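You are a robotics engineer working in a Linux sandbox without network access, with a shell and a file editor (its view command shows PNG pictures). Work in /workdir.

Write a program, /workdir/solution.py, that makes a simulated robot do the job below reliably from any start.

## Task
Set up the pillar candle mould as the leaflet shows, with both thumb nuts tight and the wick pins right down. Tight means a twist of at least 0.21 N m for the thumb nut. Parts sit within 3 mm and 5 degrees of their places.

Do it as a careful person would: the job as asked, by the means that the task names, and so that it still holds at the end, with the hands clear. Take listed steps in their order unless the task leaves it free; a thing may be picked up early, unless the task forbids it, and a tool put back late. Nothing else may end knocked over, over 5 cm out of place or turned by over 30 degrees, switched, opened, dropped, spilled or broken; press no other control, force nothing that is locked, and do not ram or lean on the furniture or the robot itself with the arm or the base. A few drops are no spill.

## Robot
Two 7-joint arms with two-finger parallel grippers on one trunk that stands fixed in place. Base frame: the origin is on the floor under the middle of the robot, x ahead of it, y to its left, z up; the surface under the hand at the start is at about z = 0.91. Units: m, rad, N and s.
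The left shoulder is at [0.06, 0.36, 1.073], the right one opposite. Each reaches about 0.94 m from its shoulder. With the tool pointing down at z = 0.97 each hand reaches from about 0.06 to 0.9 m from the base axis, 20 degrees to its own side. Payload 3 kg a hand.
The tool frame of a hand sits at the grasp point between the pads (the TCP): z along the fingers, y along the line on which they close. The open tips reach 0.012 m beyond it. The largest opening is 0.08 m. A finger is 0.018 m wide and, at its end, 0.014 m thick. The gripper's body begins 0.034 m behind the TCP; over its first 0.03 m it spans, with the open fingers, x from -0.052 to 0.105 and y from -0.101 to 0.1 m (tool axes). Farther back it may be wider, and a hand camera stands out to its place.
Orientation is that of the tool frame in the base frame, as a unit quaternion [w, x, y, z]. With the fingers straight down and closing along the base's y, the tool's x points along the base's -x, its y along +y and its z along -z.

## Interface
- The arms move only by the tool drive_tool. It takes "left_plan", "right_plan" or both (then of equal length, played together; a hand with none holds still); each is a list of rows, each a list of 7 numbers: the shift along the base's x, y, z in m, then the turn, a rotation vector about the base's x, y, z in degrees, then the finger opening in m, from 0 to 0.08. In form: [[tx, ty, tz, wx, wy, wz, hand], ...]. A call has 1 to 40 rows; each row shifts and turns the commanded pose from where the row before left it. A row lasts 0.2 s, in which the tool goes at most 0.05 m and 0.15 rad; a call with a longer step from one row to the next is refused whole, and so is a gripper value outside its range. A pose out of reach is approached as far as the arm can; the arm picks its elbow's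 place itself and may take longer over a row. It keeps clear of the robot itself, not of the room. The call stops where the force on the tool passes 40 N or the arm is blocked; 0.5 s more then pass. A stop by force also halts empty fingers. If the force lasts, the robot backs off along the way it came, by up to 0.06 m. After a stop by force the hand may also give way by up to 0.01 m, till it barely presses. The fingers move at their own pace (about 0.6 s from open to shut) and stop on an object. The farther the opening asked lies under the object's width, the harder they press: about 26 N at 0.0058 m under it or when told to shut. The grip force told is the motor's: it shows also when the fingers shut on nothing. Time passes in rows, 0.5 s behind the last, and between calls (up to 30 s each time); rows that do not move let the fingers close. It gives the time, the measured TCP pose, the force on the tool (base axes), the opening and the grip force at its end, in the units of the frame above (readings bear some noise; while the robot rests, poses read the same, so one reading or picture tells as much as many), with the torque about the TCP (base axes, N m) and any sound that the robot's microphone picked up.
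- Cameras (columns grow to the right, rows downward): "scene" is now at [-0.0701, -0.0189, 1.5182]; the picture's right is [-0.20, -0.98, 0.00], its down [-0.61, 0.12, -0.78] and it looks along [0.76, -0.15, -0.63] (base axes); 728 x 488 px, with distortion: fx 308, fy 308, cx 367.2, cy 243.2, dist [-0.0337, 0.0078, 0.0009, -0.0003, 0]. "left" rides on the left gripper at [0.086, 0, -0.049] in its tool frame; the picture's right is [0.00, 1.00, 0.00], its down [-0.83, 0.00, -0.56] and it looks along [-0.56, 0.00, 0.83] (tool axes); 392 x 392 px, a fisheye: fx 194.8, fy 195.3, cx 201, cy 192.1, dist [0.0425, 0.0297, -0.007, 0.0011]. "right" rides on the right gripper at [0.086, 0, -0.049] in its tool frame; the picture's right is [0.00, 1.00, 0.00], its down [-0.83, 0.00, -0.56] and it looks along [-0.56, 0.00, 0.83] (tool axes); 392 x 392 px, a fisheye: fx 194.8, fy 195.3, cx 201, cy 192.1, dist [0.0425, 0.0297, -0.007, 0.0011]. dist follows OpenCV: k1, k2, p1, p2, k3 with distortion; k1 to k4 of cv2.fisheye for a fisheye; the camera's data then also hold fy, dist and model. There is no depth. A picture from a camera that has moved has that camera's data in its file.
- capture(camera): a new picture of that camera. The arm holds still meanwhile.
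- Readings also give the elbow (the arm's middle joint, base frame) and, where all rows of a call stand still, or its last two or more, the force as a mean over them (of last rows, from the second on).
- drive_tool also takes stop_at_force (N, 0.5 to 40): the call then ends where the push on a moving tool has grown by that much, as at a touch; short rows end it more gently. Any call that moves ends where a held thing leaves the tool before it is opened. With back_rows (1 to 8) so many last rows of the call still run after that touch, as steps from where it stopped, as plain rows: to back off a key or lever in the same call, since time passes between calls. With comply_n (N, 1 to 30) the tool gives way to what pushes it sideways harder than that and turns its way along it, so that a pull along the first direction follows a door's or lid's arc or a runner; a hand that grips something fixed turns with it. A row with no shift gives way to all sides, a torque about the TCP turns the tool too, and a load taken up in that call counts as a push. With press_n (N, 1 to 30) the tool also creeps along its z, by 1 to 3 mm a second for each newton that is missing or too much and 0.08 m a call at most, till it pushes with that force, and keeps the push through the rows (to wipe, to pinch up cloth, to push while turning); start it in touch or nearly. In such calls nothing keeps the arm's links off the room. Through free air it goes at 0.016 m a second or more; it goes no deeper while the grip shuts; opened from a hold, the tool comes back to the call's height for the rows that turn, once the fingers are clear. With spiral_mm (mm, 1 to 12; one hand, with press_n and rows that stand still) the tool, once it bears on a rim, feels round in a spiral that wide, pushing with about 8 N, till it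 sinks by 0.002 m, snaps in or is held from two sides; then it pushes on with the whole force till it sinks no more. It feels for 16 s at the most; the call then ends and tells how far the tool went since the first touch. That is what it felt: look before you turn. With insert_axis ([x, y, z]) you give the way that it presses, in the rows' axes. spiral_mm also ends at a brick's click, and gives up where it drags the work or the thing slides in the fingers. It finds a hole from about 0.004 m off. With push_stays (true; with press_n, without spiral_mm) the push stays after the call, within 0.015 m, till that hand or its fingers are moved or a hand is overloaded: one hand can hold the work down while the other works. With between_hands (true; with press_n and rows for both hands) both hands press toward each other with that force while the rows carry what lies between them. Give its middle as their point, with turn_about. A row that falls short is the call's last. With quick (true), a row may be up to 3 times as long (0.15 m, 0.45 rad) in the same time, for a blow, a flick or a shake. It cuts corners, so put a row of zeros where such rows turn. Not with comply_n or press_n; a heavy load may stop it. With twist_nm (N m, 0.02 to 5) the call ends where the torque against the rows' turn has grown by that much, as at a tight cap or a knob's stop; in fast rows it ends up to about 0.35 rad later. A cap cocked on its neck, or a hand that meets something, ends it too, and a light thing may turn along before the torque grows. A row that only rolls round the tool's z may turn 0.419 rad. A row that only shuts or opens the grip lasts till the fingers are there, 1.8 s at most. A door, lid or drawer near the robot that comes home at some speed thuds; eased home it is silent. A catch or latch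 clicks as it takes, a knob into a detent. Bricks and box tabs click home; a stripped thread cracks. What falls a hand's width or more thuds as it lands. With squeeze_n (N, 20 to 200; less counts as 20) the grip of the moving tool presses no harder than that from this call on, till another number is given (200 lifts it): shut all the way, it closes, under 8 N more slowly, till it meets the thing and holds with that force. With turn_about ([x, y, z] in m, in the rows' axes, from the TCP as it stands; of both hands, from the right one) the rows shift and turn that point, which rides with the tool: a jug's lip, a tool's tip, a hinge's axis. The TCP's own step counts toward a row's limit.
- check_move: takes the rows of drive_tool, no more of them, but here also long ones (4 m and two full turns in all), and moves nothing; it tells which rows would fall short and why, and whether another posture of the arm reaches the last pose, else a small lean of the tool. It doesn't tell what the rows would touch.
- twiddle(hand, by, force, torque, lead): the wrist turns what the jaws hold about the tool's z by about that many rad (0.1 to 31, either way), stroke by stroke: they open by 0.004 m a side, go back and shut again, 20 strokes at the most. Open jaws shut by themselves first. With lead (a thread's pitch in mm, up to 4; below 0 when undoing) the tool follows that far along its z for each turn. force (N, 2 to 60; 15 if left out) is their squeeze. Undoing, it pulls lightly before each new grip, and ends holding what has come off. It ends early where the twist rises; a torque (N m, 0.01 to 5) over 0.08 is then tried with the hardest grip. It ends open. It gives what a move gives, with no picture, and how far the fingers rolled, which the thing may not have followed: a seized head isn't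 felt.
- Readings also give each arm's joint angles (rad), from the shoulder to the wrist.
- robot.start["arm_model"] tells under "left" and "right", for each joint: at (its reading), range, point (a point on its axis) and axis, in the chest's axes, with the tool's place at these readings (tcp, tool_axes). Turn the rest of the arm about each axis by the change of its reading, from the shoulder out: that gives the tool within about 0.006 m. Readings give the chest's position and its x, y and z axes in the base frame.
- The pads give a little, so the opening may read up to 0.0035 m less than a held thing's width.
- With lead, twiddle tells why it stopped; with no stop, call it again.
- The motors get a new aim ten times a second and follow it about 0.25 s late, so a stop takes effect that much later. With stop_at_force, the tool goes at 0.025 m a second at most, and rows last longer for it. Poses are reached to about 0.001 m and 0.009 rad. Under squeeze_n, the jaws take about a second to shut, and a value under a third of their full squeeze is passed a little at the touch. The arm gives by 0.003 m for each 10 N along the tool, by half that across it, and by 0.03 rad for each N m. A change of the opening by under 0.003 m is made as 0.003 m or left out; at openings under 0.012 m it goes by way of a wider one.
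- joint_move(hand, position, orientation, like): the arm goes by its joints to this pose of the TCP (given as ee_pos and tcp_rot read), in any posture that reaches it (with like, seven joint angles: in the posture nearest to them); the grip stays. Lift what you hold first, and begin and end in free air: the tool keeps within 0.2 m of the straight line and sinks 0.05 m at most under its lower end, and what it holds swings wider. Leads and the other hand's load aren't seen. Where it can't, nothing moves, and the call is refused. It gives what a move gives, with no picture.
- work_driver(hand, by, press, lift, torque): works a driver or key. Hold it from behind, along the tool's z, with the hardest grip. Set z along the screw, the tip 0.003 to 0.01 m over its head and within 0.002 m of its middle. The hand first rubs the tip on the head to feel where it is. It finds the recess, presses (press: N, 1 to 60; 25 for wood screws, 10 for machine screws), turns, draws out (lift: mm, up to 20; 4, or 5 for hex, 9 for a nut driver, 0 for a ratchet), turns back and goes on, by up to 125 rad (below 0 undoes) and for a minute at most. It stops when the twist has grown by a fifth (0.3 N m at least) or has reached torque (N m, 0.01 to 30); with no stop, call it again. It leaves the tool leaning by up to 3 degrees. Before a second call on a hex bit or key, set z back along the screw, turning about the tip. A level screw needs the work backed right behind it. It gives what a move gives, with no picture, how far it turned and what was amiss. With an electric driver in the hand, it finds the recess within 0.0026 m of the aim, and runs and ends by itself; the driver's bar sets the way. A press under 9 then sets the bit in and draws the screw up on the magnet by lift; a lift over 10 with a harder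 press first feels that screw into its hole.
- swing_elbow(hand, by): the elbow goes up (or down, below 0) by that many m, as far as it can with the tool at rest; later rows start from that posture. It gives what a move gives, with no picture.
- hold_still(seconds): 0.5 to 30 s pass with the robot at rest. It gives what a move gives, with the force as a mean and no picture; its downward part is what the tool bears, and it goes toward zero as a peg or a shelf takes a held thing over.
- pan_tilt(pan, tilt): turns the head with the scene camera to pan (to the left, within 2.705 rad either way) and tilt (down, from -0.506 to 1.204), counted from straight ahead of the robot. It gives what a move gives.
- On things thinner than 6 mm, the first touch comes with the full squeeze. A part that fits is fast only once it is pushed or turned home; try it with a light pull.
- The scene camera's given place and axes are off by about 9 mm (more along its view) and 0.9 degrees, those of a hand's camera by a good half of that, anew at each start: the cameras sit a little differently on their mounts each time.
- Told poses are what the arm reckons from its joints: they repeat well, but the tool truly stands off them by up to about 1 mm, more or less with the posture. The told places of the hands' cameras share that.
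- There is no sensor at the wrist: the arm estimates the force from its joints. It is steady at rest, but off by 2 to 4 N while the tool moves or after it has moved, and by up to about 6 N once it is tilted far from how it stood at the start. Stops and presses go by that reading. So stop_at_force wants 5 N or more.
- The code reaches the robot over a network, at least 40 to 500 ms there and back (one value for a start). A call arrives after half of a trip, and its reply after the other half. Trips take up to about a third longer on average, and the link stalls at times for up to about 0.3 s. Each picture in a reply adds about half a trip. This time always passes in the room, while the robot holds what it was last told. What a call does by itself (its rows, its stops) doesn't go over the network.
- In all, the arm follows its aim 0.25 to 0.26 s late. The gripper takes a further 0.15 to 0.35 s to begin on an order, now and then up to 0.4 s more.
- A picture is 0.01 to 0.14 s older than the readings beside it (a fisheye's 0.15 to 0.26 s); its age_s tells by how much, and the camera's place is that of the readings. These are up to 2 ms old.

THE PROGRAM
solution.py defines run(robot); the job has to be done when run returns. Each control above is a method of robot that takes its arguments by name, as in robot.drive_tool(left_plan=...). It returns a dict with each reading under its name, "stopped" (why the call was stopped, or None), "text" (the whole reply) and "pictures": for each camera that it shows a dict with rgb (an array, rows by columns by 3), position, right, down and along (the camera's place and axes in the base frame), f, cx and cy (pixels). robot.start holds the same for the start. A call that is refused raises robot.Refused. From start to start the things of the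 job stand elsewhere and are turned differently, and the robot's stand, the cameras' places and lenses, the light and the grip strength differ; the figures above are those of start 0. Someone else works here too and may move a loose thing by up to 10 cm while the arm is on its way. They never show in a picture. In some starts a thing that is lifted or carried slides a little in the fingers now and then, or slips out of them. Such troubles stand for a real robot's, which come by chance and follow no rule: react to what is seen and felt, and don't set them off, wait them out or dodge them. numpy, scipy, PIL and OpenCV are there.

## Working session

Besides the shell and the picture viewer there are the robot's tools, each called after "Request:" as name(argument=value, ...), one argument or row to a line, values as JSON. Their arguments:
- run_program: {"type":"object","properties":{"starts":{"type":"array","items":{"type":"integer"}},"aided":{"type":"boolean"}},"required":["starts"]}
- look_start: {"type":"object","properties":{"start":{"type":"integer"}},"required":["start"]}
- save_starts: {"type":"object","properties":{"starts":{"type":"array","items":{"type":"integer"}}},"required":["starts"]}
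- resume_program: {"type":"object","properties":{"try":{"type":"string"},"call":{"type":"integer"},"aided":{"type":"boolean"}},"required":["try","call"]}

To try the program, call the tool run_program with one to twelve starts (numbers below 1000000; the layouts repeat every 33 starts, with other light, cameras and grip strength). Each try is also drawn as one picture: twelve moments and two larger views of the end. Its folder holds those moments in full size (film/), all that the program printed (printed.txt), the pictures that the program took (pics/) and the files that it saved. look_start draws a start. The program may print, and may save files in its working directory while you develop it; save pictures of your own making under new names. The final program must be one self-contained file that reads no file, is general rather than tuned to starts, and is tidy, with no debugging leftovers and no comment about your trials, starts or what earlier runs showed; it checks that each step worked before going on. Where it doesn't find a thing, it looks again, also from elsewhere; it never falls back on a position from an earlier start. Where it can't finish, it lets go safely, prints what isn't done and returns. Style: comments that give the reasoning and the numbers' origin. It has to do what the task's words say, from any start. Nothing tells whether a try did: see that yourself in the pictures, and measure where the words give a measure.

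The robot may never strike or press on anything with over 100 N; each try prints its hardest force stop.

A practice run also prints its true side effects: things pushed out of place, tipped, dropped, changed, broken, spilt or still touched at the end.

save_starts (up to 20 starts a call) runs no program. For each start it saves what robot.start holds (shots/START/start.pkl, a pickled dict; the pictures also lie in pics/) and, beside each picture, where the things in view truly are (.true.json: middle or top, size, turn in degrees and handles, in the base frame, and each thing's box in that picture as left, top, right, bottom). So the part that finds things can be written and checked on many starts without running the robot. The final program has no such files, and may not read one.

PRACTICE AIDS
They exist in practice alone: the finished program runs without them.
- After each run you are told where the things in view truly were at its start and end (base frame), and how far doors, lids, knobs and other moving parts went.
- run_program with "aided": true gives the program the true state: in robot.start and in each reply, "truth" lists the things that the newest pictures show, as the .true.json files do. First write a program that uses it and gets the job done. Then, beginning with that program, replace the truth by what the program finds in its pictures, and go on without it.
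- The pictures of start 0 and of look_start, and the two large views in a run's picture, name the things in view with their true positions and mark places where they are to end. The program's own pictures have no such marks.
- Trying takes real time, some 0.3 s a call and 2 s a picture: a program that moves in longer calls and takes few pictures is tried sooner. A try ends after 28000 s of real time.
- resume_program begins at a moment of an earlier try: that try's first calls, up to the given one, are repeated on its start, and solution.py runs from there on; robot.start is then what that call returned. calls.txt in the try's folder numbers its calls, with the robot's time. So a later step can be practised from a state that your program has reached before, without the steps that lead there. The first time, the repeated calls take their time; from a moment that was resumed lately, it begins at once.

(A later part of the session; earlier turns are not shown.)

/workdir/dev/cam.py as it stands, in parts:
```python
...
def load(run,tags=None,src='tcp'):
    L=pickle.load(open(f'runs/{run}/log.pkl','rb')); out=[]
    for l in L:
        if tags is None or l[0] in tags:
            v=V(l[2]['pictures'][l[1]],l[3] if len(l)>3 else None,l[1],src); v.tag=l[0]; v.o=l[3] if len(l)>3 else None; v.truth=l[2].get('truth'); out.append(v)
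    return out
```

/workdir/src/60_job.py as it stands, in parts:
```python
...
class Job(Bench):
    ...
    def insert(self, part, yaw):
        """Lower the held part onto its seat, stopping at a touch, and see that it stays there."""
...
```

Request:
run_program(
  starts=[13,14,15,16,17,18,19,20,21,22,23,24],
  aided=true,
)

```text
start 13: the program ran to its end; ended at 1992 s after 1543 calls; force stops 0; side effects: none; picture: runs/023_start13/film.png
truly, at the start (base frame, m): mould plate middle [0.649, -0.147, 0.978], turned -92.0 degrees; red silicone cone middle [0.763, -0.065, 0.922], turned 171.0 degrees; narrow mould tube middle [0.746, -0.227, 0.95], turned -138.0 degrees; yellow silicone cone middle [0.742, 0.135, 0.922], turned -57.0 degrees; medium mould tube middle [0.513, 0.101, 0.95], turned -140.0 degrees; blue silicone cone middle [0.545, 0.013, 0.922], turned -1.0 degrees; wide mould tube middle [0.655, 0.133, 0.95], turned 95.0 degrees; clamp bar middle [0.536, -0.154, 0.916], turned -80.0 degrees; wick pin middle [0.736, -0.352, 0.977], turned 7.0 degrees; wick pin middle [0.742, -0.402, 0.977], turned 7.0 degrees; wick pin middle [0.747, -0.444, 0.977], turned 7.0 degrees; thumb nut middle [0.565, -0.311, 0.917], turned -153.0 degrees; thumb nut middle [0.542, -0.513, 0.917], turned 91.0 degrees; pin holder middle [0.741, -0.4, 0.932], turned -83.0 degrees; leaflet middle [0.962, -0.098, 1.043], turned -87.0 degrees
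truly, at the end (base frame, m): mould plate middle [0.65, -0.147, 0.978], turned -95.0 degrees; red silicone cone middle [0.656, -0.083, 0.934], turned -7.0 degrees; narrow mould tube middle [0.656, -0.082, 0.976], turned 110.0 degrees; yellow silicone cone middle [0.65, -0.148, 0.934], turned -171.0 degrees; medium mould tube middle [0.65, -0.148, 0.976], turned -168.0 degrees; blue silicone cone middle [0.645, -0.211, 0.934], turned 37.0 degrees; wide mould tube middle [0.645, -0.211, 0.976], turned -5.0 degrees; clamp bar middle [0.651, -0.147, 1.022], turned -96.0 degrees; wick pin middle [0.736, -0.351, 0.977], turned 7.0 degrees; wick pin middle [0.741, -0.4, 0.977], turned 7.0 degrees; wick pin middle [0.657, -0.083, 0.987], turned 71.0 degrees; thumb nut middle [0.641, -0.253, 1.035], turned -149.0 degrees; thumb nut middle [0.66, -0.042, 1.035], turned 63.0 degrees
truly, parts that move: sink unit cupboard door turns from 0 (shut) to 94 (open) degrees: 0 at the start, 0 to 0 on the way, 0 at the end
Trying again: the fingers met something beside the nut.
Trying again: the pin is not where it was.
Trying again: the pin is not where it was.
Trying again: the pin is not where it was.
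Trying again: the pin is not where it was.
Trying again: the pin is not where it was.
Trying again: the pin is not where it was.
Trying again: the pin is not where it was.
Stopping: the same step keeps going wrong.
Not done: pin, pin

start 14: the program ran to its end; ended at 1446 s after 1061 calls; force stops 0; side effects: none; picture: runs/023_start14/film.png
truly, at the start (base frame, m): mould plate middle [0.663, -0.217, 0.978], turned -86.0 degrees; red silicone cone middle [0.792, -0.117, 0.922], turned -2.0 degrees; narrow mould tube middle [0.792, -0.289, 0.95], turned -110.0 degrees; yellow silicone cone middle [0.733, -0.005, 0.922], turned 160.0 degrees; medium mould tube middle [0.519, -0.015, 0.95], turned 95.0 degrees; blue silicone cone middle [0.616, 0.024, 0.922], turned 16.0 degrees; wide mould tube middle [0.895, 0.103, 0.95], turned -84.0 degrees; clamp bar middle [0.509, -0.261, 0.916], turned -88.0 degrees; wick pin middle [0.685, -0.418, 0.977], turned 30.0 degrees; wick pin middle [0.71, -0.461, 0.977], turned 30.0 degrees; wick pin middle [0.731, -0.498, 0.977], turned 30.0 degrees; thumb nut middle [0.601, -0.386, 0.917], turned -119.0 degrees; thumb nut middle [0.574, -0.51, 0.917], turned -8.0 degrees; pin holder middle [0.709, -0.459, 0.932], turned -60.0 degrees
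truly, at the end (base frame, m): mould plate middle [0.667, -0.21, 0.978], turned -102.0 degrees; red silicone cone middle [0.68, -0.147, 0.934], turned 172.0 degrees; narrow mould tube middle [0.68, -0.146, 0.976], turned 72.0 degrees; yellow silicone cone middle [0.667, -0.21, 0.934], turned 90.0 degrees; medium mould tube middle [0.667, -0.211, 0.976], turned 55.0 degrees; blue silicone cone middle [0.654, -0.273, 0.934], turned 49.0 degrees; wide mould tube middle [0.654, -0.273, 0.976], turned -9.0 degrees; clamp bar middle [0.667, -0.21, 1.022], turned -102.0 degrees; wick pin middle [0.685, -0.418, 0.977], turned 30.0 degrees; wick pin middle [0.71, -0.461, 0.977], turned 30.0 degrees; wick pin middle [0.731, -0.498, 0.977], turned 30.0 degrees; thumb nut middle [0.645, -0.313, 1.035], turned -100.0 degrees; thumb nut middle [0.689, -0.106, 1.035], turned 168.0 degrees
truly, parts that move: sink unit cupboard door turns from 0 (shut) to 94 (open) degrees: 0 at the start, 0 to 0 on the way, 0 at the end
Trying again: the plate is not where it was.
Trying again: the plate is not where it was.
Stopping: I cannot find the plate.
Not done: pin, pin, pin, tightening the nuts

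start 15: the program ran to its end; ended at 962 s after 598 calls; force stops 0; side effects: none; picture: runs/023_start15/film.png
truly, at the start (base frame, m): mould plate middle [0.682, -0.167, 0.978], turned -90.0 degrees; red silicone cone middle [0.794, -0.215, 0.922], turned -73.0 degrees; narrow mould tube middle [0.726, 0.061, 0.95], turned 49.0 degrees; yellow silicone cone middle [0.817, -0.131, 0.922], turned -25.0 degrees; medium mould tube middle [0.886, 0.125, 0.95], turned -159.0 degrees; blue silicone cone middle [0.55, 0.116, 0.922], turned -113.0 degrees; wide mould tube middle [0.58, 0.005, 0.95], turned 80.0 degrees; clamp bar middle [0.552, -0.198, 0.916], turned -110.0 degrees; wick pin middle [0.691, -0.404, 0.977], turned -25.0 degrees; wick pin middle [0.67, -0.449, 0.977], turned -25.0 degrees; wick pin middle [0.652, -0.487, 0.977], turned -25.0 degrees; thumb nut middle [0.568, -0.377, 0.917], turned 2.0 degrees; thumb nut middle [0.536, -0.475, 0.917], turned 6.0 degrees; pin holder middle [0.671, -0.447, 0.932], turned -115.0 degrees
truly, at the end (base frame, m): mould plate middle [0.664, -0.13, 0.978], turned -101.0 degrees; red silicone cone middle [0.676, -0.067, 0.934], turned 99.0 degrees; narrow mould tube middle [0.676, -0.068, 0.976], turned 168.0 degrees; yellow silicone cone middle [0.664, -0.131, 0.934], turned -4.0 degrees; medium mould tube middle [0.664, -0.131, 0.976], turned -67.0 degrees; blue silicone cone middle [0.652, -0.193, 0.934], turned -141.0 degrees; wide mould tube middle [0.652, -0.193, 0.976], turned 47.0 degrees; clamp bar middle [0.664, -0.13, 1.022], turned -101.0 degrees; wick pin middle [0.691, -0.404, 0.977], turned -25.0 degrees; wick pin middle [0.67, -0.449, 0.977], turned -25.0 degrees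; wick pin middle [0.652, -0.487, 0.977], turned -25.0 degrees; thumb nut middle [0.685, -0.026, 1.035], turned -32.0 degrees; thumb nut middle [0.644, -0.234, 1.035], turned 22.0 degrees; pin holder middle [0.671, -0.447, 0.932], turned -115.0 degrees
truly, parts that move: sink unit cupboard door turns from 0 (shut) to 94 (open) degrees: 0 at the start, 0 to 0 on the way, 0 at the end
Trying again: the wide tube has slid in the fingers.
Trying again: the wide tube has slid in the fingers.
Trying again: the wide tube has slid in the fingers.
Trying again: the wide tube has slid in the fingers.
Trying again: the plate is not where it was.
Trying again: the plate is not where it was.
Stopping: I cannot find the plate.
Not done: pin, pin, pin, tightening the nuts

start 16: the program ran to its end; ended at 1179 s after 653 calls; force stops 0; side effects: none; picture: runs/023_start16/film.png
truly, at the start (base frame, m): mould plate middle [0.659, -0.161, 0.978], turned -88.0 degrees; red silicone cone middle [0.886, 0.106, 0.922], turned 123.0 degrees; narrow mould tube middle [0.768, 0.039, 0.95], turned -175.0 degrees; yellow silicone cone middle [0.763, -0.156, 0.922], turned 3.0 degrees; medium mould tube middle [0.583, 0.052, 0.95], turned -86.0 degrees; blue silicone cone middle [0.674, 0.043, 0.922], turned 71.0 degrees; wide mould tube middle [0.606, 0.141, 0.95], turned 63.0 degrees; clamp bar middle [0.538, -0.111, 0.916], turned -70.0 degrees; wick pin middle [0.745, -0.36, 0.977], turned 12.0 degrees; wick pin middle [0.755, -0.409, 0.977], turned 12.0 degrees; wick pin middle [0.764, -0.45, 0.977], turned 12.0 degrees; thumb nut middle [0.545, -0.292, 0.917], turned 16.0 degrees; thumb nut middle [0.686, -0.519, 0.917], turned 9.0 degrees;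 pin holder middle [0.755, -0.407, 0.932], turned -78.0 degrees
truly, at the end (base frame, m): mould plate middle [0.66, -0.162, 0.978], turned -91.0 degrees; red silicone cone middle [0.662, -0.097, 0.934], turned -6.0 degrees; narrow mould tube middle [0.662, -0.097, 0.976], turned 109.0 degrees; yellow silicone cone middle [0.661, -0.162, 0.934], turned -3.0 degrees; medium mould tube middle [0.66, -0.162, 0.976], turned -109.0 degrees; blue silicone cone middle [0.66, -0.226, 0.934], turned -16.0 degrees; wide mould tube middle [0.66, -0.226, 0.976], turned 7.0 degrees; clamp bar middle [0.661, -0.162, 1.022], turned -91.0 degrees; wick pin middle [0.745, -0.36, 0.977], turned 12.0 degrees; wick pin middle [0.755, -0.409, 0.977], turned 12.0 degrees; wick pin middle [0.663, -0.098, 0.987], turned -112.0 degrees; thumb nut middle [0.663, -0.056, 1.035], turned -22.0 degrees; thumb nut middle [0.658, -0.268, 1.035], turned -2.0 degrees
truly, parts that move: sink unit cupboard door turns from 0 (shut) to 94 (open) degrees: 0 at the start, 0 to 0 on the way, 0 at the end
Trying again: the pin is not where it was.
Trying again: the pin is not where it was.
Trying again: the pin is not where it was.
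Trying again: the pin is not where it was.
Trying again: the pin is not where it was.
Trying again: the pin is not where it was.
Trying again: the pin is not where it was.
Trying again: the pin is not where it was.
Stopping: the same step keeps going wrong.
Not done: pin, pin

start 17: the program ran to its end; ended at 846 s after 419 calls; force stops 0; side effects: none; picture: runs/023_start17/film.png
truly, at the start (base frame, m): mould plate middle [0.665, -0.144, 0.978], turned -77.0 degrees; red silicone cone middle [0.776, 0.04, 0.922], turned 85.0 degrees; narrow mould tube middle [0.56, 0.141, 0.95], turned -29.0 degrees; yellow silicone cone middle [0.812, -0.104, 0.922], turned 87.0 degrees; medium mould tube middle [0.66, 0.14, 0.95], turned -32.0 degrees; blue silicone cone middle [0.578, 0.041, 0.922], turned -88.0 degrees; wide mould tube middle [0.654, 0.04, 0.95], turned 90.0 degrees; clamp bar middle [0.546, -0.139, 0.916], turned -99.0 degrees; wick pin middle [0.725, -0.335, 0.977], turned 23.0 degrees; wick pin middle [0.745, -0.381, 0.977], turned 23.0 degrees; wick pin middle [0.761, -0.42, 0.977], turned 23.0 degrees; thumb nut middle [0.558, -0.312, 0.917], turned -88.0 degrees; thumb nut middle [0.571, -0.521, 0.917], turned -145.0 degrees
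truly, at the end (base frame, m): mould plate middle [0.664, -0.144, 0.978], turned -77.0 degrees; red silicone cone middle [0.648, -0.082, 0.934], turned -158.0 degrees; narrow mould tube middle [0.648, -0.082, 0.976], turned -152.0 degrees; yellow silicone cone middle [0.663, -0.145, 0.934], turned 132.0 degrees; medium mould tube middle [0.663, -0.145, 0.976], turned -144.0 degrees; blue silicone cone middle [0.678, -0.207, 0.934], turned 124.0 degrees; wide mould tube middle [0.678, -0.207, 0.976], turned 98.0 degrees; clamp bar middle [0.664, -0.145, 1.022], turned -77.0 degrees; wick pin middle [0.725, -0.335, 0.977], turned 23.0 degrees; wick pin middle [0.745, -0.381, 0.977], turned 23.0 degrees; wick pin middle [0.761, -0.42, 0.977], turned 23.0 degrees; thumb nut middle [0.65, -0.393, 0.917], turned -137.0 degrees; thumb nut middle [0.639, -0.041, 1.037], turned -79.0 degrees
truly, parts that move: sink unit cupboard door turns from 0 (shut) to 94 (open) degrees: 0 at the start, 0 to 0 on the way, 0 at the end
Trying again: the narrow tube is not where it was.
Trying again: the hand was stopped on its way up.
Trying again: the nut is not where it was.
Trying again: the nut is not where it was.
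Trying again: the nut is not where it was.
Trying again: the nut is not where it was.
Trying again: the nut is not where it was.
Trying again: the nut is not where it was.
Stopping: the same step keeps going wrong.
Not done: nut, pin, pin, pin, tightening the nuts

start 18: the program ran to its end; ended at 1228 s after 765 calls; force stops 0; side effects: none; picture: runs/023_start18/film.png
truly, at the start (base frame, m): mould plate middle [0.728, -0.175, 0.978], turned -90.0 degrees; red silicone cone middle [0.83, -0.085, 0.922], turned 82.0 degrees; narrow mould tube middle [0.853, 0.058, 0.95], turned -13.0 degrees; yellow silicone cone middle [0.819, -0.243, 0.922], turned 105.0 degrees; medium mould tube middle [0.63, 0.142, 0.95], turned 39.0 degrees; blue silicone cone middle [0.66, 0.045, 0.922], turned -34.0 degrees; wide mould tube middle [0.724, 0.139, 0.95], turned -19.0 degrees; clamp bar middle [0.633, -0.144, 0.916], turned 95.0 degrees; wick pin middle [0.818, -0.366, 0.977], turned -32.0 degrees; wick pin middle [0.791, -0.408, 0.977], turned -32.0 degrees; wick pin middle [0.769, -0.444, 0.977], turned -32.0 degrees; thumb nut middle [0.58, -0.233, 0.917], turned -96.0 degrees; thumb nut middle [0.626, -0.4, 0.917], turned 73.0 degrees
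truly, at the end (base frame, m): mould plate middle [0.728, -0.175, 0.978], turned -93.0 degrees; red silicone cone middle [0.731, -0.111, 0.934], turned -168.0 degrees; narrow mould tube middle [0.732, -0.111, 0.976], turned -27.0 degrees; yellow silicone cone middle [0.728, -0.176, 0.934], turned 8.0 degrees; medium mould tube middle [0.728, -0.176, 0.976], turned -42.0 degrees; blue silicone cone middle [0.724, -0.239, 0.934], turned -59.0 degrees; wide mould tube middle [0.724, -0.239, 0.976], turned 178.0 degrees; clamp bar middle [0.728, -0.175, 1.022], turned 86.0 degrees; wick pin middle [0.818, -0.366, 0.977], turned -32.0 degrees; wick pin middle [0.791, -0.408, 0.977], turned -32.0 degrees; wick pin middle [0.769, -0.444, 0.977], turned -32.0 degrees; thumb nut middle [0.722, -0.281, 1.035], turned -106.0 degrees; thumb nut middle [0.734, -0.069, 1.035], turned 31.0 degrees
truly, parts that move: sink unit cupboard door turns from 0 (shut) to 94 (open) degrees: 0 at the start, 0 to 0 on the way, 0 at the end
Trying again: the wide tube has slid in the fingers.
Trying again: the wide tube has slid in the fingers.
Trying again: the wide tube has slid in the fingers.
Stopping: a nut does not get tight.
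Not done: pin, pin, pin, tightening the nuts

start 19: the program ran to its end; ended at 152 s after 79 calls; force stops 0; side effects: none; picture: runs/023_start19/film.png
truly, at the start (base frame, m): mould plate middle [0.652, -0.177, 0.978], turned -95.0 degrees; red silicone cone middle [0.768, -0.206, 0.922], turned 6.0 degrees; narrow mould tube middle [0.7, 0.103, 0.95], turned 166.0 degrees; yellow silicone cone middle [0.792, 0.048, 0.922], turned -174.0 degrees; medium mould tube middle [0.61, 0.147, 0.95], turned -144.0 degrees; blue silicone cone middle [0.512, 0.037, 0.922], turned -96.0 degrees; wide mould tube middle [0.82, 0.147, 0.95], turned 120.0 degrees; clamp bar middle [0.556, -0.184, 0.916], turned -84.0 degrees; wick pin middle [0.752, -0.365, 0.977], turned -40.0 degrees; wick pin middle [0.72, -0.403, 0.977], turned -40.0 degrees; wick pin middle [0.693, -0.436, 0.977], turned -40.0 degrees; thumb nut middle [0.59, -0.379, 0.917], turned -25.0 degrees; thumb nut middle [0.562, -0.487, 0.917], turned 139.0 degrees; pin holder middle [0.721, -0.402, 0.932], turned -130.0 degrees
truly, at the end (base frame, m): mould plate middle [0.652, -0.177, 0.978], turned -95.0 degrees; red silicone cone middle [0.657, -0.113, 0.934], turned -88.0 degrees; narrow mould tube middle [0.7, 0.103, 0.95], turned 166.0 degrees; yellow silicone cone middle [0.626, 0.047, 0.922], turned 47.0 degrees; medium mould tube middle [0.61, 0.147, 0.95], turned -144.0 degrees; blue silicone cone middle [0.512, 0.037, 0.922], turned -96.0 degrees; wide mould tube middle [0.82, 0.147, 0.95], turned 120.0 degrees; clamp bar middle [0.556, -0.184, 0.916], turned -84.0 degrees; wick pin middle [0.752, -0.365, 0.977], turned -40.0 degrees; wick pin middle [0.72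, -0.403, 0.977], turned -40.0 degrees; wick pin middle [0.693, -0.436, 0.977], turned -40.0 degrees; thumb nut middle [0.59, -0.379, 0.917], turned -25.0 degrees; thumb nut middle [0.562, -0.487, 0.917], turned 139.0 degrees
truly, parts that move: sink unit cupboard door turns from 0 (shut) to 94 (open) degrees: 0 at the start, 0 to 0 on the way, 0 at the end
Trying again: the hand did not get where it was sent.
Stopping: the hand did not get where it was sent.
Not done: medium cone, wide cone, narrow tube, medium tube, wide tube, bar, nut, nut, pin, pin, pin, tightening the nuts

start 20: the program ran to its end; ended at 822 s after 509 calls; force stops 0; side effects: none; picture: runs/023_start20/film.png
truly, at the start (base frame, m): mould plate middle [0.685, -0.175, 0.978], turned -87.0 degrees; red silicone cone middle [0.73, -0.362, 0.922], turned -86.0 degrees; narrow mould tube middle [0.783, -0.213, 0.95], turned 127.0 degrees; yellow silicone cone middle [0.863, 0.039, 0.922], turned 69.0 degrees; medium mould tube middle [0.528, 0.064, 0.95], turned -4.0 degrees; blue silicone cone middle [0.521, -0.033, 0.922], turned -54.0 degrees; wide mould tube middle [0.672, 0.046, 0.95], turned 47.0 degrees; clamp bar middle [0.553, -0.216, 0.916], turned 103.0 degrees; wick pin middle [0.781, -0.444, 0.977], turned -27.0 degrees; wick pin middle [0.758, -0.488, 0.977], turned -27.0 degrees; wick pin middle [0.739, -0.526, 0.977], turned -27.0 degrees; thumb nut middle [0.636, -0.482, 0.917], turned 27.0 degrees; thumb nut middle [0.61, -0.417, 0.917], turned 58.0 degrees; pin holder middle [0.759, -0.486, 0.932], turned -117.0 degrees
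truly, at the end (base frame, m): mould plate middle [0.692, -0.171, 0.978], turned -93.0 degrees; red silicone cone middle [0.695, -0.107, 0.934], turned -107.0 degrees; narrow mould tube middle [0.695, -0.106, 0.976], turned -84.0 degrees; yellow silicone cone middle [0.692, -0.171, 0.934], turned 108.0 degrees; medium mould tube middle [0.692, -0.171, 0.976], turned -39.0 degrees; blue silicone cone middle [0.688, -0.235, 0.934], turned -55.0 degrees; wide mould tube middle [0.688, -0.234, 0.976], turned 8.0 degrees; clamp bar middle [0.692, -0.171, 1.022], turned 87.0 degrees; wick pin middle [0.781, -0.444, 0.977], turned -27.0 degrees; wick pin middle [0.758, -0.488, 0.977], turned -27.0 degrees; wick pin middle [0.739, -0.526, 0.977], turned -27.0 degrees; thumb nut middle [0.687, -0.277, 1.037], turned 79.0 degrees; thumb nut middle [0.697, -0.065, 1.035], turned -56.0 degrees
truly, parts that move: sink unit cupboard door turns from 0 (shut) to 94 (open) degrees: 0 at the start, 0 to 0 on the way, 0 at the end
Trying again: the narrow cone is not where it was.
Trying again: the wide tube has slid in the fingers.
Trying again: the wide tube has slid in the fingers.
Trying again: the plate is not where it was.
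Stopping: I cannot find the plate.
Not done: pin, pin, pin, tightening the nuts

start 21: the program ran to its end; ended at 583 s after 317 calls; force stops 0; side effects: none; picture: runs/023_start21/film.png
truly, at the start (base frame, m): mould plate middle [0.699, -0.248, 0.978], turned -93.0 degrees; red silicone cone middle [0.741, -0.045, 0.922], turned 82.0 degrees; narrow mould tube middle [0.825, -0.023, 0.95], turned -161.0 degrees; yellow silicone cone middle [0.797, -0.357, 0.922], turned 5.0 degrees; medium mould tube middle [0.703, 0.045, 0.95], turned 80.0 degrees; blue silicone cone middle [0.806, -0.122, 0.922], turned 85.0 degrees; wide mould tube middle [0.812, 0.084, 0.95], turned -23.0 degrees; clamp bar middle [0.581, -0.206, 0.916], turned -78.0 degrees; wick pin middle [0.757, -0.456, 0.977], turned 15.0 degrees; wick pin middle [0.77, -0.504, 0.977], turned 15.0 degrees; wick pin middle [0.781, -0.545, 0.977], turned 15.0 degrees; thumb nut middle [0.675, -0.42, 0.917], turned -110.0 degrees; thumb nut middle [0.609, -0.568, 0.917], turned 176.0 degrees; pin holder middle [0.77, -0.502, 0.932], turned -75.0 degrees
truly, at the end (base frame, m): mould plate middle [0.699, -0.248, 0.978], turned -93.0 degrees; red silicone cone middle [0.702, -0.183, 0.934], turned -112.0 degrees; narrow mould tube middle [0.702, -0.183, 0.976], turned -45.0 degrees; yellow silicone cone middle [0.699, -0.247, 0.934], turned 14.0 degrees; medium mould tube middle [0.699, -0.247, 0.976], turned 5.0 degrees; blue silicone cone middle [0.697, -0.311, 0.934], turned -65.0 degrees; wide mould tube middle [0.697, -0.311, 0.976], turned -141.0 degrees; clamp bar middle [0.7, -0.247, 1.036], turned 87.0 degrees; wick pin middle [0.757, -0.456, 0.977],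 turned 15.0 degrees; wick pin middle [0.77, -0.504, 0.977], turned 15.0 degrees; wick pin middle [0.781, -0.545, 0.977], turned 15.0 degrees; thumb nut middle [0.675, -0.42, 0.917], turned -110.0 degrees; thumb nut middle [0.609, -0.568, 0.917], turned 176.0 degrees
truly, parts that move: sink unit cupboard door turns from 0 (shut) to 94 (open) degrees: 0 at the start, 0 to 0 on the way, 0 at the end
Trying again: the hand did not get where it was sent.
Trying again: the hand did not get where it was sent.
Trying again: the hand did not get where it was sent.
Trying again: the hand did not get where it was sent.
Trying again: the fingers met something beside the nut.
Trying again: the fingers met something beside the nut.
Trying again: the fingers met something beside the nut.
Stopping: the same step keeps going wrong.
Not done: nut, nut, pin, pin, pin, tightening the nuts

start 22: the program ran to its end; ended at 2043 s after 1486 calls; force stops 0; side effects: none; picture: runs/023_start22/film.png
truly, at the start (base frame, m): mould plate middle [0.649, -0.191, 0.978], turned 89.0 degrees; red silicone cone middle [0.652, -0.003, 0.922], turned 138.0 degrees; narrow mould tube middle [0.839, 0.112, 0.95], turned 108.0 degrees; yellow silicone cone middle [0.778, -0.169, 0.922], turned -177.0 degrees; medium mould tube middle [0.53, 0.0, 0.95], turned -43.0 degrees; blue silicone cone middle [0.791, -0.074, 0.922], turned 56.0 degrees; wide mould tube middle [0.727, 0.1, 0.95], turned -132.0 degrees; clamp bar middle [0.532, -0.213, 0.916], turned -106.0 degrees; wick pin middle [0.694, -0.41, 0.977], turned 25.0 degrees; wick pin middle [0.715, -0.455, 0.977], turned 25.0 degrees; wick pin middle [0.733, -0.493, 0.977], turned 25.0 degrees; thumb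 nut middle [0.566, -0.397, 0.917], turned 26.0 degrees; thumb nut middle [0.541, -0.548, 0.917], turned -86.0 degrees
truly, at the end (base frame, m): mould plate middle [0.647, -0.193, 0.978], turned 87.0 degrees; red silicone cone middle [0.644, -0.257, 0.934], turned 131.0 degrees; narrow mould tube middle [0.644, -0.257, 0.976], turned -157.0 degrees; yellow silicone cone middle [0.646, -0.193, 0.934], turned 132.0 degrees; medium mould tube middle [0.646, -0.193, 0.976], turned -67.0 degrees; blue silicone cone middle [0.65, -0.129, 0.934], turned -149.0 degrees; wide mould tube middle [0.65, -0.129, 0.976], turned -31.0 degrees; clamp bar middle [0.647, -0.193, 1.022], turned 88.0 degrees; wick pin middle [0.693, -0.408, 0.977], turned 25.0 degrees; wick pin middle [0.647, -0.192, 0.987], turned 61.0 degrees; wick pin middle [0.644, -0.257, 0.987], turned 59.0 degrees; thumb nut middle [0.652, -0.087, 1.035], turned 2.0 degrees; thumb nut middle [0.642, -0.299, 1.035], turned -98.0 degrees
truly, parts that move: sink unit cupboard door turns from 0 (shut) to 94 (open) degrees: 0 at the start, 0 to 0 on the way, 0 at the end
Trying again: the hand was stopped on its way up.
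Trying again: the narrow tube is not where it was.
Trying again: the nut is not where it was.
Trying again: the pin is not where it was.
Trying again: the pin is not where it was.
Trying again: the pin is not where it was.
Trying again: the pin is not where it was.
Trying again: the pin is not where it was.
Trying again: the pin is not where it was.
Trying again: the pin is not where it was.
Trying again: the pin is not where it was.
Trying again: the pin is not where it was.
Trying again: the pin is not where it was.
Trying again: the pin is not where it was.
Trying again: the pin is not where it was.
Stopping: the same step keeps going wrong.
Not done: pin

start 23: the program ran to its end; ended at 1011 s after 607 calls; force stops 0; side effects: none; picture: runs/023_start23/film.png
truly, at the start (base frame, m): mould plate middle [0.678, -0.175, 0.978], turned -90.0 degrees; red silicone cone middle [0.573, 0.074, 0.922], turned -160.0 degrees; narrow mould tube middle [0.653, 0.083, 0.95], turned -159.0 degrees; yellow silicone cone middle [0.874, 0.087, 0.922], turned 2.0 degrees; medium mould tube middle [0.794, 0.09, 0.95], turned -8.0 degrees; blue silicone cone middle [0.744, 0.002, 0.922], turned 31.0 degrees; wide mould tube middle [0.771, -0.145, 0.95], turned 82.0 degrees; clamp bar middle [0.54, -0.511, 0.916], turned 89.0 degrees; wick pin middle [0.698, -0.391, 0.977], turned 22.0 degrees; wick pin middle [0.717, -0.437, 0.977], turned 22.0 degrees; wick pin middle [0.732, -0.476, 0.977], turned 22.0 degrees; thumb nut middle [0.555, -0.221, 0.917], turned -77.0 degrees; thumb nut middle [0.597, -0.482, 0.917], turned -51.0 degrees; pin holder middle [0.716, -0.435, 0.932], turned -68.0 degrees; leaflet middle [0.946, -0.186, 1.043], turned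 -82.0 degrees
truly, at the end (base frame, m): mould plate middle [0.667, -0.135, 0.978], turned -99.0 degrees; red silicone cone middle [0.677, -0.072, 0.934], turned -2.0 degrees; narrow mould tube middle [0.678, -0.071, 0.976], turned 59.0 degrees; yellow silicone cone middle [0.667, -0.136, 0.934], turned 8.0 degrees; medium mould tube middle [0.667, -0.136, 0.976], turned 41.0 degrees; blue silicone cone middle [0.657, -0.198, 0.934], turned -2.0 degrees; wide mould tube middle [0.657, -0.199, 0.976], turned -20.0 degrees; clamp bar middle [0.667, -0.135, 1.022], turned -99.0 degrees; wick pin middle [0.698, -0.391, 0.977], turned 22.0 degrees; wick pin middle [0.717, -0.437, 0.977], turned 22.0 degrees; wick pin middle [0.732, -0.476, 0.977], turned 22.0 degrees; thumb nut middle [0.651, -0.24, 1.036], turned -145.0 degrees; thumb nut middle [0.683, -0.03, 1.035], turned 176.0 degrees
truly, parts that move: sink unit cupboard door turns from 0 (shut) to 94 (open) degrees: 0 at the start, 0 to 0 on the way, 0 at the end
Trying again: the wide cone is not where it was.
Trying again: the hand was stopped on its way up.
Trying again: the bar is not where it was.
Trying again: the plate is not where it was.
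Stopping: I cannot find the plate.
Not done: pin, pin, pin, tightening the nuts

start 24: the program ran to its end; ended at 152 s after 77 calls; force stops 0; side effects: none; picture: runs/023_start24/film.png
truly, at the start (base frame, m): mould plate middle [0.774, -0.479, 0.978], turned -92.0 degrees; red silicone cone middle [0.702, -0.064, 0.922], turned 160.0 degrees; narrow mould tube middle [0.59, 0.111, 0.95], turned 16.0 degrees; yellow silicone cone middle [0.756, -0.162, 0.922], turned -135.0 degrees; medium mould tube middle [0.821, 0.104, 0.95], turned -82.0 degrees; blue silicone cone middle [0.614, 0.018, 0.922], turned 118.0 degrees; wide mould tube middle [0.678, 0.123, 0.95], turned -94.0 degrees; clamp bar middle [0.532, -0.237, 0.916], turned -93.0 degrees; wick pin middle [0.656, -0.302, 0.977], turned -28.0 degrees; wick pin middle [0.633, -0.346, 0.977], turned -28.0 degrees; wick pin middle [0.614, -0.384, 0.977], turned -28.0 degrees; thumb nut middle [0.58, -0.475, 0.917], turned -77.0 degrees; thumb nut middle [0.684, -0.574, 0.917], turned 180.0 degrees; pin holder middle [0.634, -0.345, 0.932], turned -118.0 degrees
truly, at the end (base frame, m): mould plate middle [0.774, -0.479, 0.978], turned -92.0 degrees; red silicone cone middle [0.776, -0.415, 0.934], turned 43.0 degrees; narrow mould tube middle [0.59, 0.111, 0.95], turned 16.0 degrees; yellow silicone cone middle [0.756, -0.162, 0.922], turned -135.0 degrees; medium mould tube middle [0.821, 0.104, 0.95], turned -82.0 degrees; blue silicone cone middle [0.614, 0.018, 0.922], turned 118.0 degrees; wide mould tube middle [0.678, 0.123, 0.95], turned -94.0 degrees; clamp bar middle [0.532, -0.237, 0.916], turned -93.0 degrees; wick pin middle [0.656, -0.302, 0.977],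 turned -28.0 degrees; wick pin middle [0.633, -0.346, 0.977], turned -28.0 degrees; wick pin middle [0.614, -0.384, 0.977], turned -28.0 degrees; thumb nut middle [0.58, -0.475, 0.917], turned -77.0 degrees; thumb nut middle [0.684, -0.574, 0.917], turned 180.0 degrees; pin holder middle [0.634, -0.345, 0.932], turned -118.0 degrees
Trying again: the narrow cone slipped out of the fingers.
Stopping: I cannot find the narrow cone.
Not done: narrow cone, medium cone, wide cone, narrow tube, medium tube, wide tube, bar, nut, nut, pin, pin, pin, tightening the nuts
```

```bash
cd /workdir; cat > dev/calls.py <<'E'
import pickle,numpy as np,sys,glob
def show(r,a,b,key=None):
    L=pickle.load(open(glob.glob(f'runs/{r}')[0]+'/log.pkl','rb'))
    for i in range(a,min(b,len(L))):
        n,k,o=L[i]
        if n=='capture':
            if key: print(i,'cap',[(t['centre'],t['yaw'],t.get('tilt')) for t in o.get('truth',[]) if key in t['name']])
            continue
        s='left' if 'left_plan' in k else 'right'; r=np.array(k.get(s+'_plan',[[0]*7]))
        x=[l[:170] for l in o['text'].split('\n') if 'reach' in l or l.startswith('stopped') or 'sound' in l]
        print(i,o['t'],s[0],len(r),r.sum(0)[:3].round(3),r.sum(0)[5].round(),r[-1,6].round(3),[f'{a[:4]}{b}' for a,b in k.items() if 'plan' not in a],o[s+'_ee_pos'],o[s+'_width'],o[s+'_grasp_force'],o[s+'_force'],*x)
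if __name__=='__main__': show(sys.argv[1],int(sys.argv[2]),int(sys.argv[3]),*sys.argv[4:])
E
for s in 24 19 21 17 22 23; do echo == $s; grep -v identify runs/023_start$s/notes.txt | grep -B2 'MISHAP the hand\|slipped' | cut -c1-110 | head -3; done
```

```text
== 24
  74.2 #38 hold [-3.4142,0.2021,20.1133] 0.9683 63
  82.6 #41 stop stopped in row 25 (right hand): the held thing left the tool 
  82.6 #41 MISHAP the narrow cone slipped out of the fingers
== 19
 141.5 #75 sight medium cone [0.7919,-0.5983] 1 78
 147.7 #77 stop stopped in row 14 (left hand): the arm was blocked; the comm 
 147.7 #77 MISHAP the hand did not get where it was sent
== 21
 391.2 #237 stack [0.2976,0.1227] -0.3992 0.6794 418
 391.2 #237 PLACED bar [0.1043,-0.2985] 0.8655 119
 395.0 #238 MISHAP the hand did not get where it was sent
== 17
 631.7 #330 hold [0.1437,0.0881,13.901] 1 34
 635.2 #332 stop stopped in row 5 (right hand): the held thing left the tool; 
 635.2 #332 MISHAP the hand was stopped on its way up
== 22
 222.4 #134 hold [-11.621,-0.1472,69.5376] 0.7706 109
 224.7 #136 stop stopped in row 4 (left hand): the held thing left the tool;  
 224.7 #136 MISHAP the hand was stopped on its way up
== 23
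 474.9 #286 hold [-3.0543,0.262,14.796] 0.8571 98
 477.3 #288 stop stopped in row 3 (right hand): the held thing left the tool; 
 477.3 #288 MISHAP the hand was stopped on its way up
```

```bash
cd /workdir && python3 - <<'E'
import sys; sys.path.insert(0,'dev'); from calls import show
for r,a,b,k in (('24',40,44,'red'),('17',331,340,'nut'),('22',135,141,'narrow'),('23',287,293,'bar'),('19',76,79,'yellow'),('21',234,240,'bar')):
    print('==',r); show('023_start'+r,a,b,k)
E
grep -h ' held ' runs/023_start*/notes.txt | grep -v pin | awk '{gsub(/[\[\],]/," "); n=NF; d=sqrt($(n-5)^2+$(n-4)^2); if (d>1.5 || $(n-2)<0.45) printf "%s %s %s %.1f,%.1f s%.2f | ", $2,$4,$5,$(n-5),$(n-4),$(n-2)}'
```

```text
== 24
40 77.3 r 7 [0.    0.    0.138] 0.0 0.0 [] [0.7025, -0.0634, 1.0879] 0.0428 22.2 [-0.8, 1.3, 0.9]
41 82.6 r 27 [ 0.073 -0.353 -0.12 ] -129.0 0.0 [] [0.7767, -0.4165, 0.9831] 0.0058 0.1 [1.1, -1.5, 2.9] stopped in row 25 (right hand): the held thing left the tool; the commanded pose is now the measured one
42 84.2 r 5 [0.    0.    0.093] 0.0 0.0 [] [0.7765, -0.4163, 1.0761] 0.0 17.4 [-2.5, -1.5, 0.4]
43 86.6 r 9 [-0.024  0.002  0.064] -30.0 0.08 [] [0.7523, -0.4147, 1.1403] 0.0799 0.1 [1.3, 2.0, 0.3]
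== 17
331 633.5 r 2 [0.   0.   0.02] 0.0 0.0 [] [0.5588, -0.3113, 0.9442] 0.0288 18.3 [3.1, 2.9, -2.4]
332 635.2 r 7 [0.    0.    0.131] 0.0 0.0 [] [0.5576, -0.3117, 1.0331] 0.0066 0.0 [2.1, 2.9, -2.9] stopped in row 5 (right hand): the held thing left the tool; the commanded pose is now the measured one
333 637.0 r 3 [0.    0.    0.042] 0.0 0.0 [] [0.5576, -0.3117, 1.0754] 0.0 4.3 [2.8, 3.3, 0.3]
334 639.9 r 10 [ 0.003  0.008 -0.121] 1.0 0.0 [] [0.56, -0.3035, 0.954] 0.0 5.2 [2.1, 2.0, -1.3]
335 641.7 r 5 [ 0.     0.    -0.022] 0.0 0.0 ['stop7'] [0.5607, -0.3034, 0.9322] 0.0 5.0 [0.5, 2.3, -0.7]
336 644.5 r 13 [ 0.     0.    -0.018] 0.0 0.0 ['stop5'] [0.5604, -0.3033, 0.9225] 0.0 4.8 [2.1, 2.2, -0.7] stopped in row 9 (right hand): the force on the tool changed by as much as was asked; the commanded pose now lies on the row's line, as far along as the tool got
337 646.5 r 3 [0. 0. 0.] 0.0 0.04 [] [0.5604, -0.3033, 0.9227] 0.04 0.1 [0.9, 1.6, -0.5]
338 648.8 r 7 [0.   0.   0.05] 0.0 0.04 [] [0.5601, -0.3034, 0.9721] 0.04 0.1 [0.4, 1.6, -1.5]
339 cap [([0.65, -0.393, 0.917], -137.0, 180), ([0.639, -0.041, 1.037], -79.0, 0)]
== 22
135 223.5 l 2 [0.   0.   0.02] 0.0 0.0 [] [0.8388, 0.1116, 1.0008] 0.0413 25.6 [2.5, 0.1, -1.1]
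136 224.7 l 7 [-0.029  0.009  0.139] 0.0 0.0 [] [0.8313, 0.1142, 1.0713] 0.0216 0.0 [1.0, -0.4, -1.0] stopped in row 4 (left hand): the held thing left the tool; the commanded pose is now the measured one
137 226.3 l 4 [-0.021  0.007  0.067] 0.0 0.0 [] [0.8101, 0.1209, 1.1392] 0.0 0.2 [0.9, -0.1, -1.1]
138 232.1 l 26 [-0.17  -0.073 -0.128] 118.0 0.0 [] [0.6405, 0.0469, 1.0111] 0.0 0.1 [2.8, 0.8, -1.3]
139 233.7 l 5 [ 0.     0.    -0.022] 0.0 0.0 ['stop7'] [0.64, 0.047, 0.9896] 0.0 0.0 [-0.2, -0.3, -1.1]
140 236.9 l 13 [ 0.     0.    -0.018] 0.0 0.0 ['stop5'] [0.6399, 0.0471, 0.9709] 0.0 0.1 [1.0, -0.2, -0.2]
== 23
287 476.0 r 2 [0.   0.   0.02] 0.0 0.0 [] [0.5401, -0.5112, 0.9449] 0.0198 26.6 [-0.2, -0.6, -1.2]
288 477.3 r 8 [0.    0.    0.172] 0.0 0.0 [] [0.5396, -0.5112, 1.016] 0.0 20.1 [0.7, 0.6, -1.1] stopped in row 3 (right hand): the held thing left the tool; the commanded pose is now the measured one
289 479.2 r 6 [0.    0.    0.101] 0.0 0.0 [] [0.5395, -0.5113, 1.1175] 0.0 20.6 [0.5, -0.3, -1.5]
290 487.0 r 36 [ 0.005  0.479 -0.162] 181.0 0.0 [] [0.5446, -0.0342, 0.9549] 0.0 20.4 [-0.3, -0.4, -1.5]
291 488.6 r 5 [ 0.     0.    -0.022] 0.0 0.0 ['stop7'] [0.5449, -0.0344, 0.9327] 0.0 19.5 [-0.6, -1.1, 0.3]
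292 490.9 r 13 [ 0.     0.    -0.018] 0.0 0.0 ['stop5'] [0.5449, -0.0337, 0.9243] 0.0 20.6 [-0.4, -2.2, 0.4] stopped in row 9 (right hand): the force on the tool changed by as much as was asked; the commanded pose now lies on the row's line, as far along as the tool got
== 19
76 143.7 l 5 [0.    0.    0.089] 0.0 0.062 [] [0.6262, 0.048, 1.0748] 0.0617 0.1 [0.2, 1.0, -0.2]
77 147.7 l 18 [-0.267  0.373  0.166] -102.0 0.062 [] [0.3974, 0.3665, 1.2144] 0.0617 0.0 [-0.2, -0.5, -0.1] stopped in row 14 (left hand): the arm was blocked; the commanded pose is now the measured one
78 150.0 l 25 [ 0.     0.    -0.074] -148.0 0.08 [] [0.3965, 0.3679, 1.2035] 0.0795 0.0 [-0.9, 1.3, -0.6] stopped in row 5 (left hand): the arm was blocked; the commanded pose is now the measured one
== 21
234 387.8 r 4 [ 0.     0.    -0.003] 0.0 0.0 ['stop6'] [0.7003, -0.2468, 1.0315] 0.0198 23.0 [-4.2, 0.8, 0.4] stopped in row 4 (right hand): the force on the tool changed by as much as was asked; the commanded pose now lies on the row's line, as far along as the tool got
235 389.4 r 3 [0. 0. 0.] 0.0 0.031 [] [0.7013, -0.2471, 1.0317] 0.0308 0.0 [-1.2, 0.9, 0.6]
236 391.2 r 6 [0.    0.    0.045] 0.0 0.031 [] [0.701, -0.247, 1.0768] 0.0308 0.1 [-0.4, 1.2, 0.2]
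237 cap [([0.7, -0.248, 1.022], 87.0, 0)]
238 395.0 r 14 [-0.025 -0.174 -0.12 ] 8.0 0.051 [] [0.6782, -0.4181, 0.9767] 0.0508 0.1 [-7.1, 2.5, 36.6]
239 396.8 r 6 [0.    0.    0.119] 0.0 0.051 [] [0.676, -0.4199, 1.0753] 0.0508 0.0 [-1.2, 0.2, 0.2]
#218 wide tube 0.2,0.4 s0.42 | #70 medium cone 2.1,0.1 s0.60 | #97 wide cone 1.8,0.6 s0.96 | #215 wide tube 5.0,-1.1 s0.27 | #238 wide tube -0.5,0.4 s0.38 | #240 wide tube 8.5,-1.9 s0.38 | #263 wide tube -1.2,1.2 s0.31 | #286 wide tube 6.1,-1.5 s0.29 | #309 wide tube -1.0,1.2 s0.39 | #206 medium tube -0.8,1.4 s0.43 | #73 medium cone 1.9,0.1 s0.77 | #220 wide tube -6.1,-0.2 s0.37 | #243 wide tube -1.7,0.2 s0.29 | #266 wide tube -0.6,-0.5 s0.29 | #289 wide tube 1.7,1.9 s0.52 | #291 wide tube 1.8,1.7 s0.52 | #207 wide tube 2.9,1.0 s0.36 | #230 wide tube 3.2,1.0 s0.36 | 
```

```bash
cd /workdir && python3 - <<'E'
import sys,pickle,numpy as np; sys.path.insert(0,'dev')
L=pickle.load(open('runs/023_start19/log.pkl','rb'))
for i in (5,74,76,77,78): 
    o=L[i][2]
    if 'left_elbow' in o: print(i,o['left_joint angles'],o['left_elbow'],o['right_elbow'],o['right_ee_pos'])
print([j['range'] for j in L[0][2]['arm_model']['left']['joints']] if 'joints' in L[0][2]['arm_model']['left'] else L[0][2]['arm_model']['left'].keys())
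for s in (14,15,20,23,13,18):
    L=pickle.load(open(f'runs/023_start{s}/log.pkl','rb')); N={}
    for l in open(f'runs/023_start{s}/notes.txt'):
        w=l.split()
        if len(w)>3 and w[2] in('stroke','TIGHT','not'): N[int(w[1][1:])]=w[2][:3]+w[3][:3]
    last=None; out=[]
    for i,(n,k,o) in enumerate(L):
        if i in N: out.append(N[i].replace('str296','s'))
        if n=='capture':
            p=[t for t in o['truth'] if 'plate' in t['name']]
            if p:
                c=np.array([*np.array(p[0]['centre'][:2])*1000,p[0]['yaw']])
                if last is not None and abs(c-last).max()>1.5: out.append(f'#{i}{(c-last).round().astype(int).tolist()}'.replace(' ','')); last=c
                if last is None: last=c
    print(s,'grip',max(o.get('right_grasp_force',0) for _,_,o in L),' '.join(out))
E
```

```text
5 [-0.068, -0.787, -0.082, 2.328, -0.058, 1.6, -0.822] [-0.1061, 0.355, 1.354] [-0.0631, -0.3591, 1.3749] [0.4134, -0.3054, 1.1988]
74 [0.672, 0.393, -0.237, 1.772, 0.318, 1.016, 1.37] [0.2239, 0.2539, 1.3339] [-0.1071, -0.381, 1.3529] [0.3604, -0.4195, 1.2387]
76 [0.668, 0.311, -0.244, 1.656, 0.271, 1.204, 1.426] [0.2079, 0.2691, 1.349] [-0.1071, -0.381, 1.3529] [0.3604, -0.4195, 1.2387]
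77 [0.555, -0.756, -0.391, 2.32, -0.264, 1.564, -0.178] [-0.06, 0.4719, 1.3549] [-0.1071, -0.381, 1.3529] [0.3602, -0.4198, 1.2389]
78 [0.578, -0.74, -0.398, 2.328, -0.304, 1.585, -0.52] [-0.054, 0.4729, 1.358] [-0.1071, -0.381, 1.3529] [0.3603, -0.4198, 1.2388]
dict_keys(['at', 'range', 'point', 'axis', 'slides', 'tcp', 'tool_axes'])
14 grip 44.8 s s s s s s s s s s s s s str188 s str157 TIG1 nottig nottig TIG0 TIG1 nottig TIG0 nottig #897[-11,-3,-5] #901[4,0,0] TIG1 nottig #1024[19,8,-11] #1028[-8,2,0]
15 grip 42.5 s s s s s s s s s s s s s str292 s #539[-17,-3,-5] #543[10,-1,0] str277 #561[-12,42,-3] #565[1,-1,-3]
20 grip 21.8 s s s s s s s s s s s s s s #472[21,2,-5] #476[-14,2,-1]
23 grip 26.6 s s s s s s s s s s s s s s #544[2,-2,-1] str255 s #562[1,0,-2] s #570[-13,42,-6]
13 grip 37.9 s s s s s s s s s s s s s str280 #431[1,0,-2] s str195 nottig TIG1 nottig TIG0 nottig nottig TIG1 nottig nottig TIG0 nottig TIG1 nottig nottig TIG0 TIG1 nottig TIG0
18 grip 26.9 s s s s s s s s s s s s s str228 #511[1,0,-2] s str234 nottig nottig nottig
```

```bash
cd /workdir && python3 - <<'E'
import sys,pickle,numpy as np; sys.path.insert(0,'dev'); from calls import show
for r,a,b in (('20',464,476),('15',553,561)):
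    print('==',r); show('023_start'+r,a,b)
    L=pickle.load(open(f'runs/023_start{r}/log.pkl','rb')); print([L[i][2].get('right_joint angles',[0]*7)[6] for i in range(a,b)])
E
grep -A7 '#46[0-9] ' runs/023_start20/notes.txt | cut -c1-100 | head -12
```

```text
== 20
465 730.9 r 1 [-0.     0.001  0.   ] 0.0 0.04 [] [0.681, -0.0699, 1.0409] 0.0408 0.0 [-0.1, 1.1, 0.3]
466 732.5 r 3 [0. 0. 0.] 0.0 0.0 ['sque20'] [0.6809, -0.069, 1.041] 0.0289 21.0 [-0.1, 4.1, 0.4]
467 733.2 r 1 [ 0.     0.    -0.001] 0.0 0.0 [] [0.6809, -0.069, 1.041] 0.0289 20.9 [-0.3, 1.9, 2.7]
468 736.4 r 13 [0. 0. 0.] -296.0 0.0 [] [0.6812, -0.0689, 1.0407] 0.0296 21.4 [0.4, 0.5, 3.4]
469 738.0 r 3 [0. 0. 0.] 0.0 0.04 [] [0.6809, -0.0694, 1.0402] 0.0406 0.1 [1.1, -0.4, 1.4]
470 741.2 r 13 [0. 0. 0.] 296.0 0.04 [] [0.6802, -0.0698, 1.0407] 0.0406 0.1 [-3.5, -2.3, 2.5]
471 742.4 r 3 [ 0.001 -0.    -0.   ] 0.0 0.04 ['stop8'] [0.6805, -0.0698, 1.0407] 0.0402 0.0 [-3.4, -0.4, 3.0]
473 743.8 r 3 [0.    0.    0.034] 0.0 0.04 [] [0.6821, -0.0702, 1.074] 0.0406 0.1 [-0.2, 2.7, 0.3]
474 752.4 r 40 [-0.    -0.001  0.064] -278.0 0.08 [] [0.6816, -0.0709, 1.1383] 0.0794 0.1 [-2.2, 0.8, 1.6]
475 753.3 r 2 [0. 0. 0.] 0.0 0.08 [] [0.6817, -0.0708, 1.1381] 0.0794 0.0 [-2.2, 0.8, 1.6]
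[0, -3.234, -3.234, -3.234, 1.726, 1.726, -3.245, -3.241, 0, -3.248, 1.304, 1.304]
== 15
554 871.3 r 1 [0.002 0.    0.   ] 0.0 0.04 [] [0.6657, -0.2773, 1.0408] 0.0407 0.0 [-0.4, 0.5, -0.3]
555 873.3 r 3 [0. 0. 0.] 0.0 0.0 ['sque20'] [0.6654, -0.2768, 1.041] 0.0293 20.9 [0.4, 2.7, 2.1]
556 874.0 r 1 [ 0.  0. -0.] 0.0 0.0 [] [0.6654, -0.2768, 1.041] 0.0289 20.5 [0.4, 2.8, 2.1]
557 877.1 r 13 [0. 0. 0.] -278.0 0.0 [] [0.6631, -0.2749, 1.0404] 0.0091 0.5 [-3.8, 1.4, 0.4] stopped in row 11 (right hand): the held thing left the tool; the commanded pose is now the measured one
558 879.1 r 3 [0. 0. 0.] 0.0 0.04 [] [0.6616, -0.2773, 1.0394] 0.0395 0.1 [-4.3, -2.1, -0.1]
559 881.7 r 10 [0. 0. 0.] 219.0 0.04 [] [0.6663, -0.2739, 1.0423] 0.0403 0.6 [4.8, 3.5, 2.0]
560 882.9 r 3 [ 0.002 -0.002  0.002] 0.0 0.04 ['stop8'] [0.6676, -0.2783, 1.0422] 0.0395 0.1 [4.1, -0.3, -1.3]
[0, -3.337, -3.337, -3.339, 0.445, 0.45, -3.339, -3.335]
 724.0 #460 stroke 296 0.22 -0.2364
 729.9 #464 stack [0.4476,0.4435] -0.1174 0.626 385
 729.9 #464 nut 0 0.5684 0.6203 79 296
 736.4 #468 stroke 296 0.34 -0.03458
 742.4 #472 stack [3.3552,-0.7948] 4.831 0.07874 381
 742.4 #472 MISHAP the plate is not where it was
 765.1 #482 gone plate 0.375 200
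 765.1 #482 identify plate 0.39 0.35 0.26
 793.1 #496 identify plate 0.27 0.27 0.16
 815.6 #508 identify plate 0.31 0.28 0.20
 815.6 #508 GIVE UP I cannot find the plate
```

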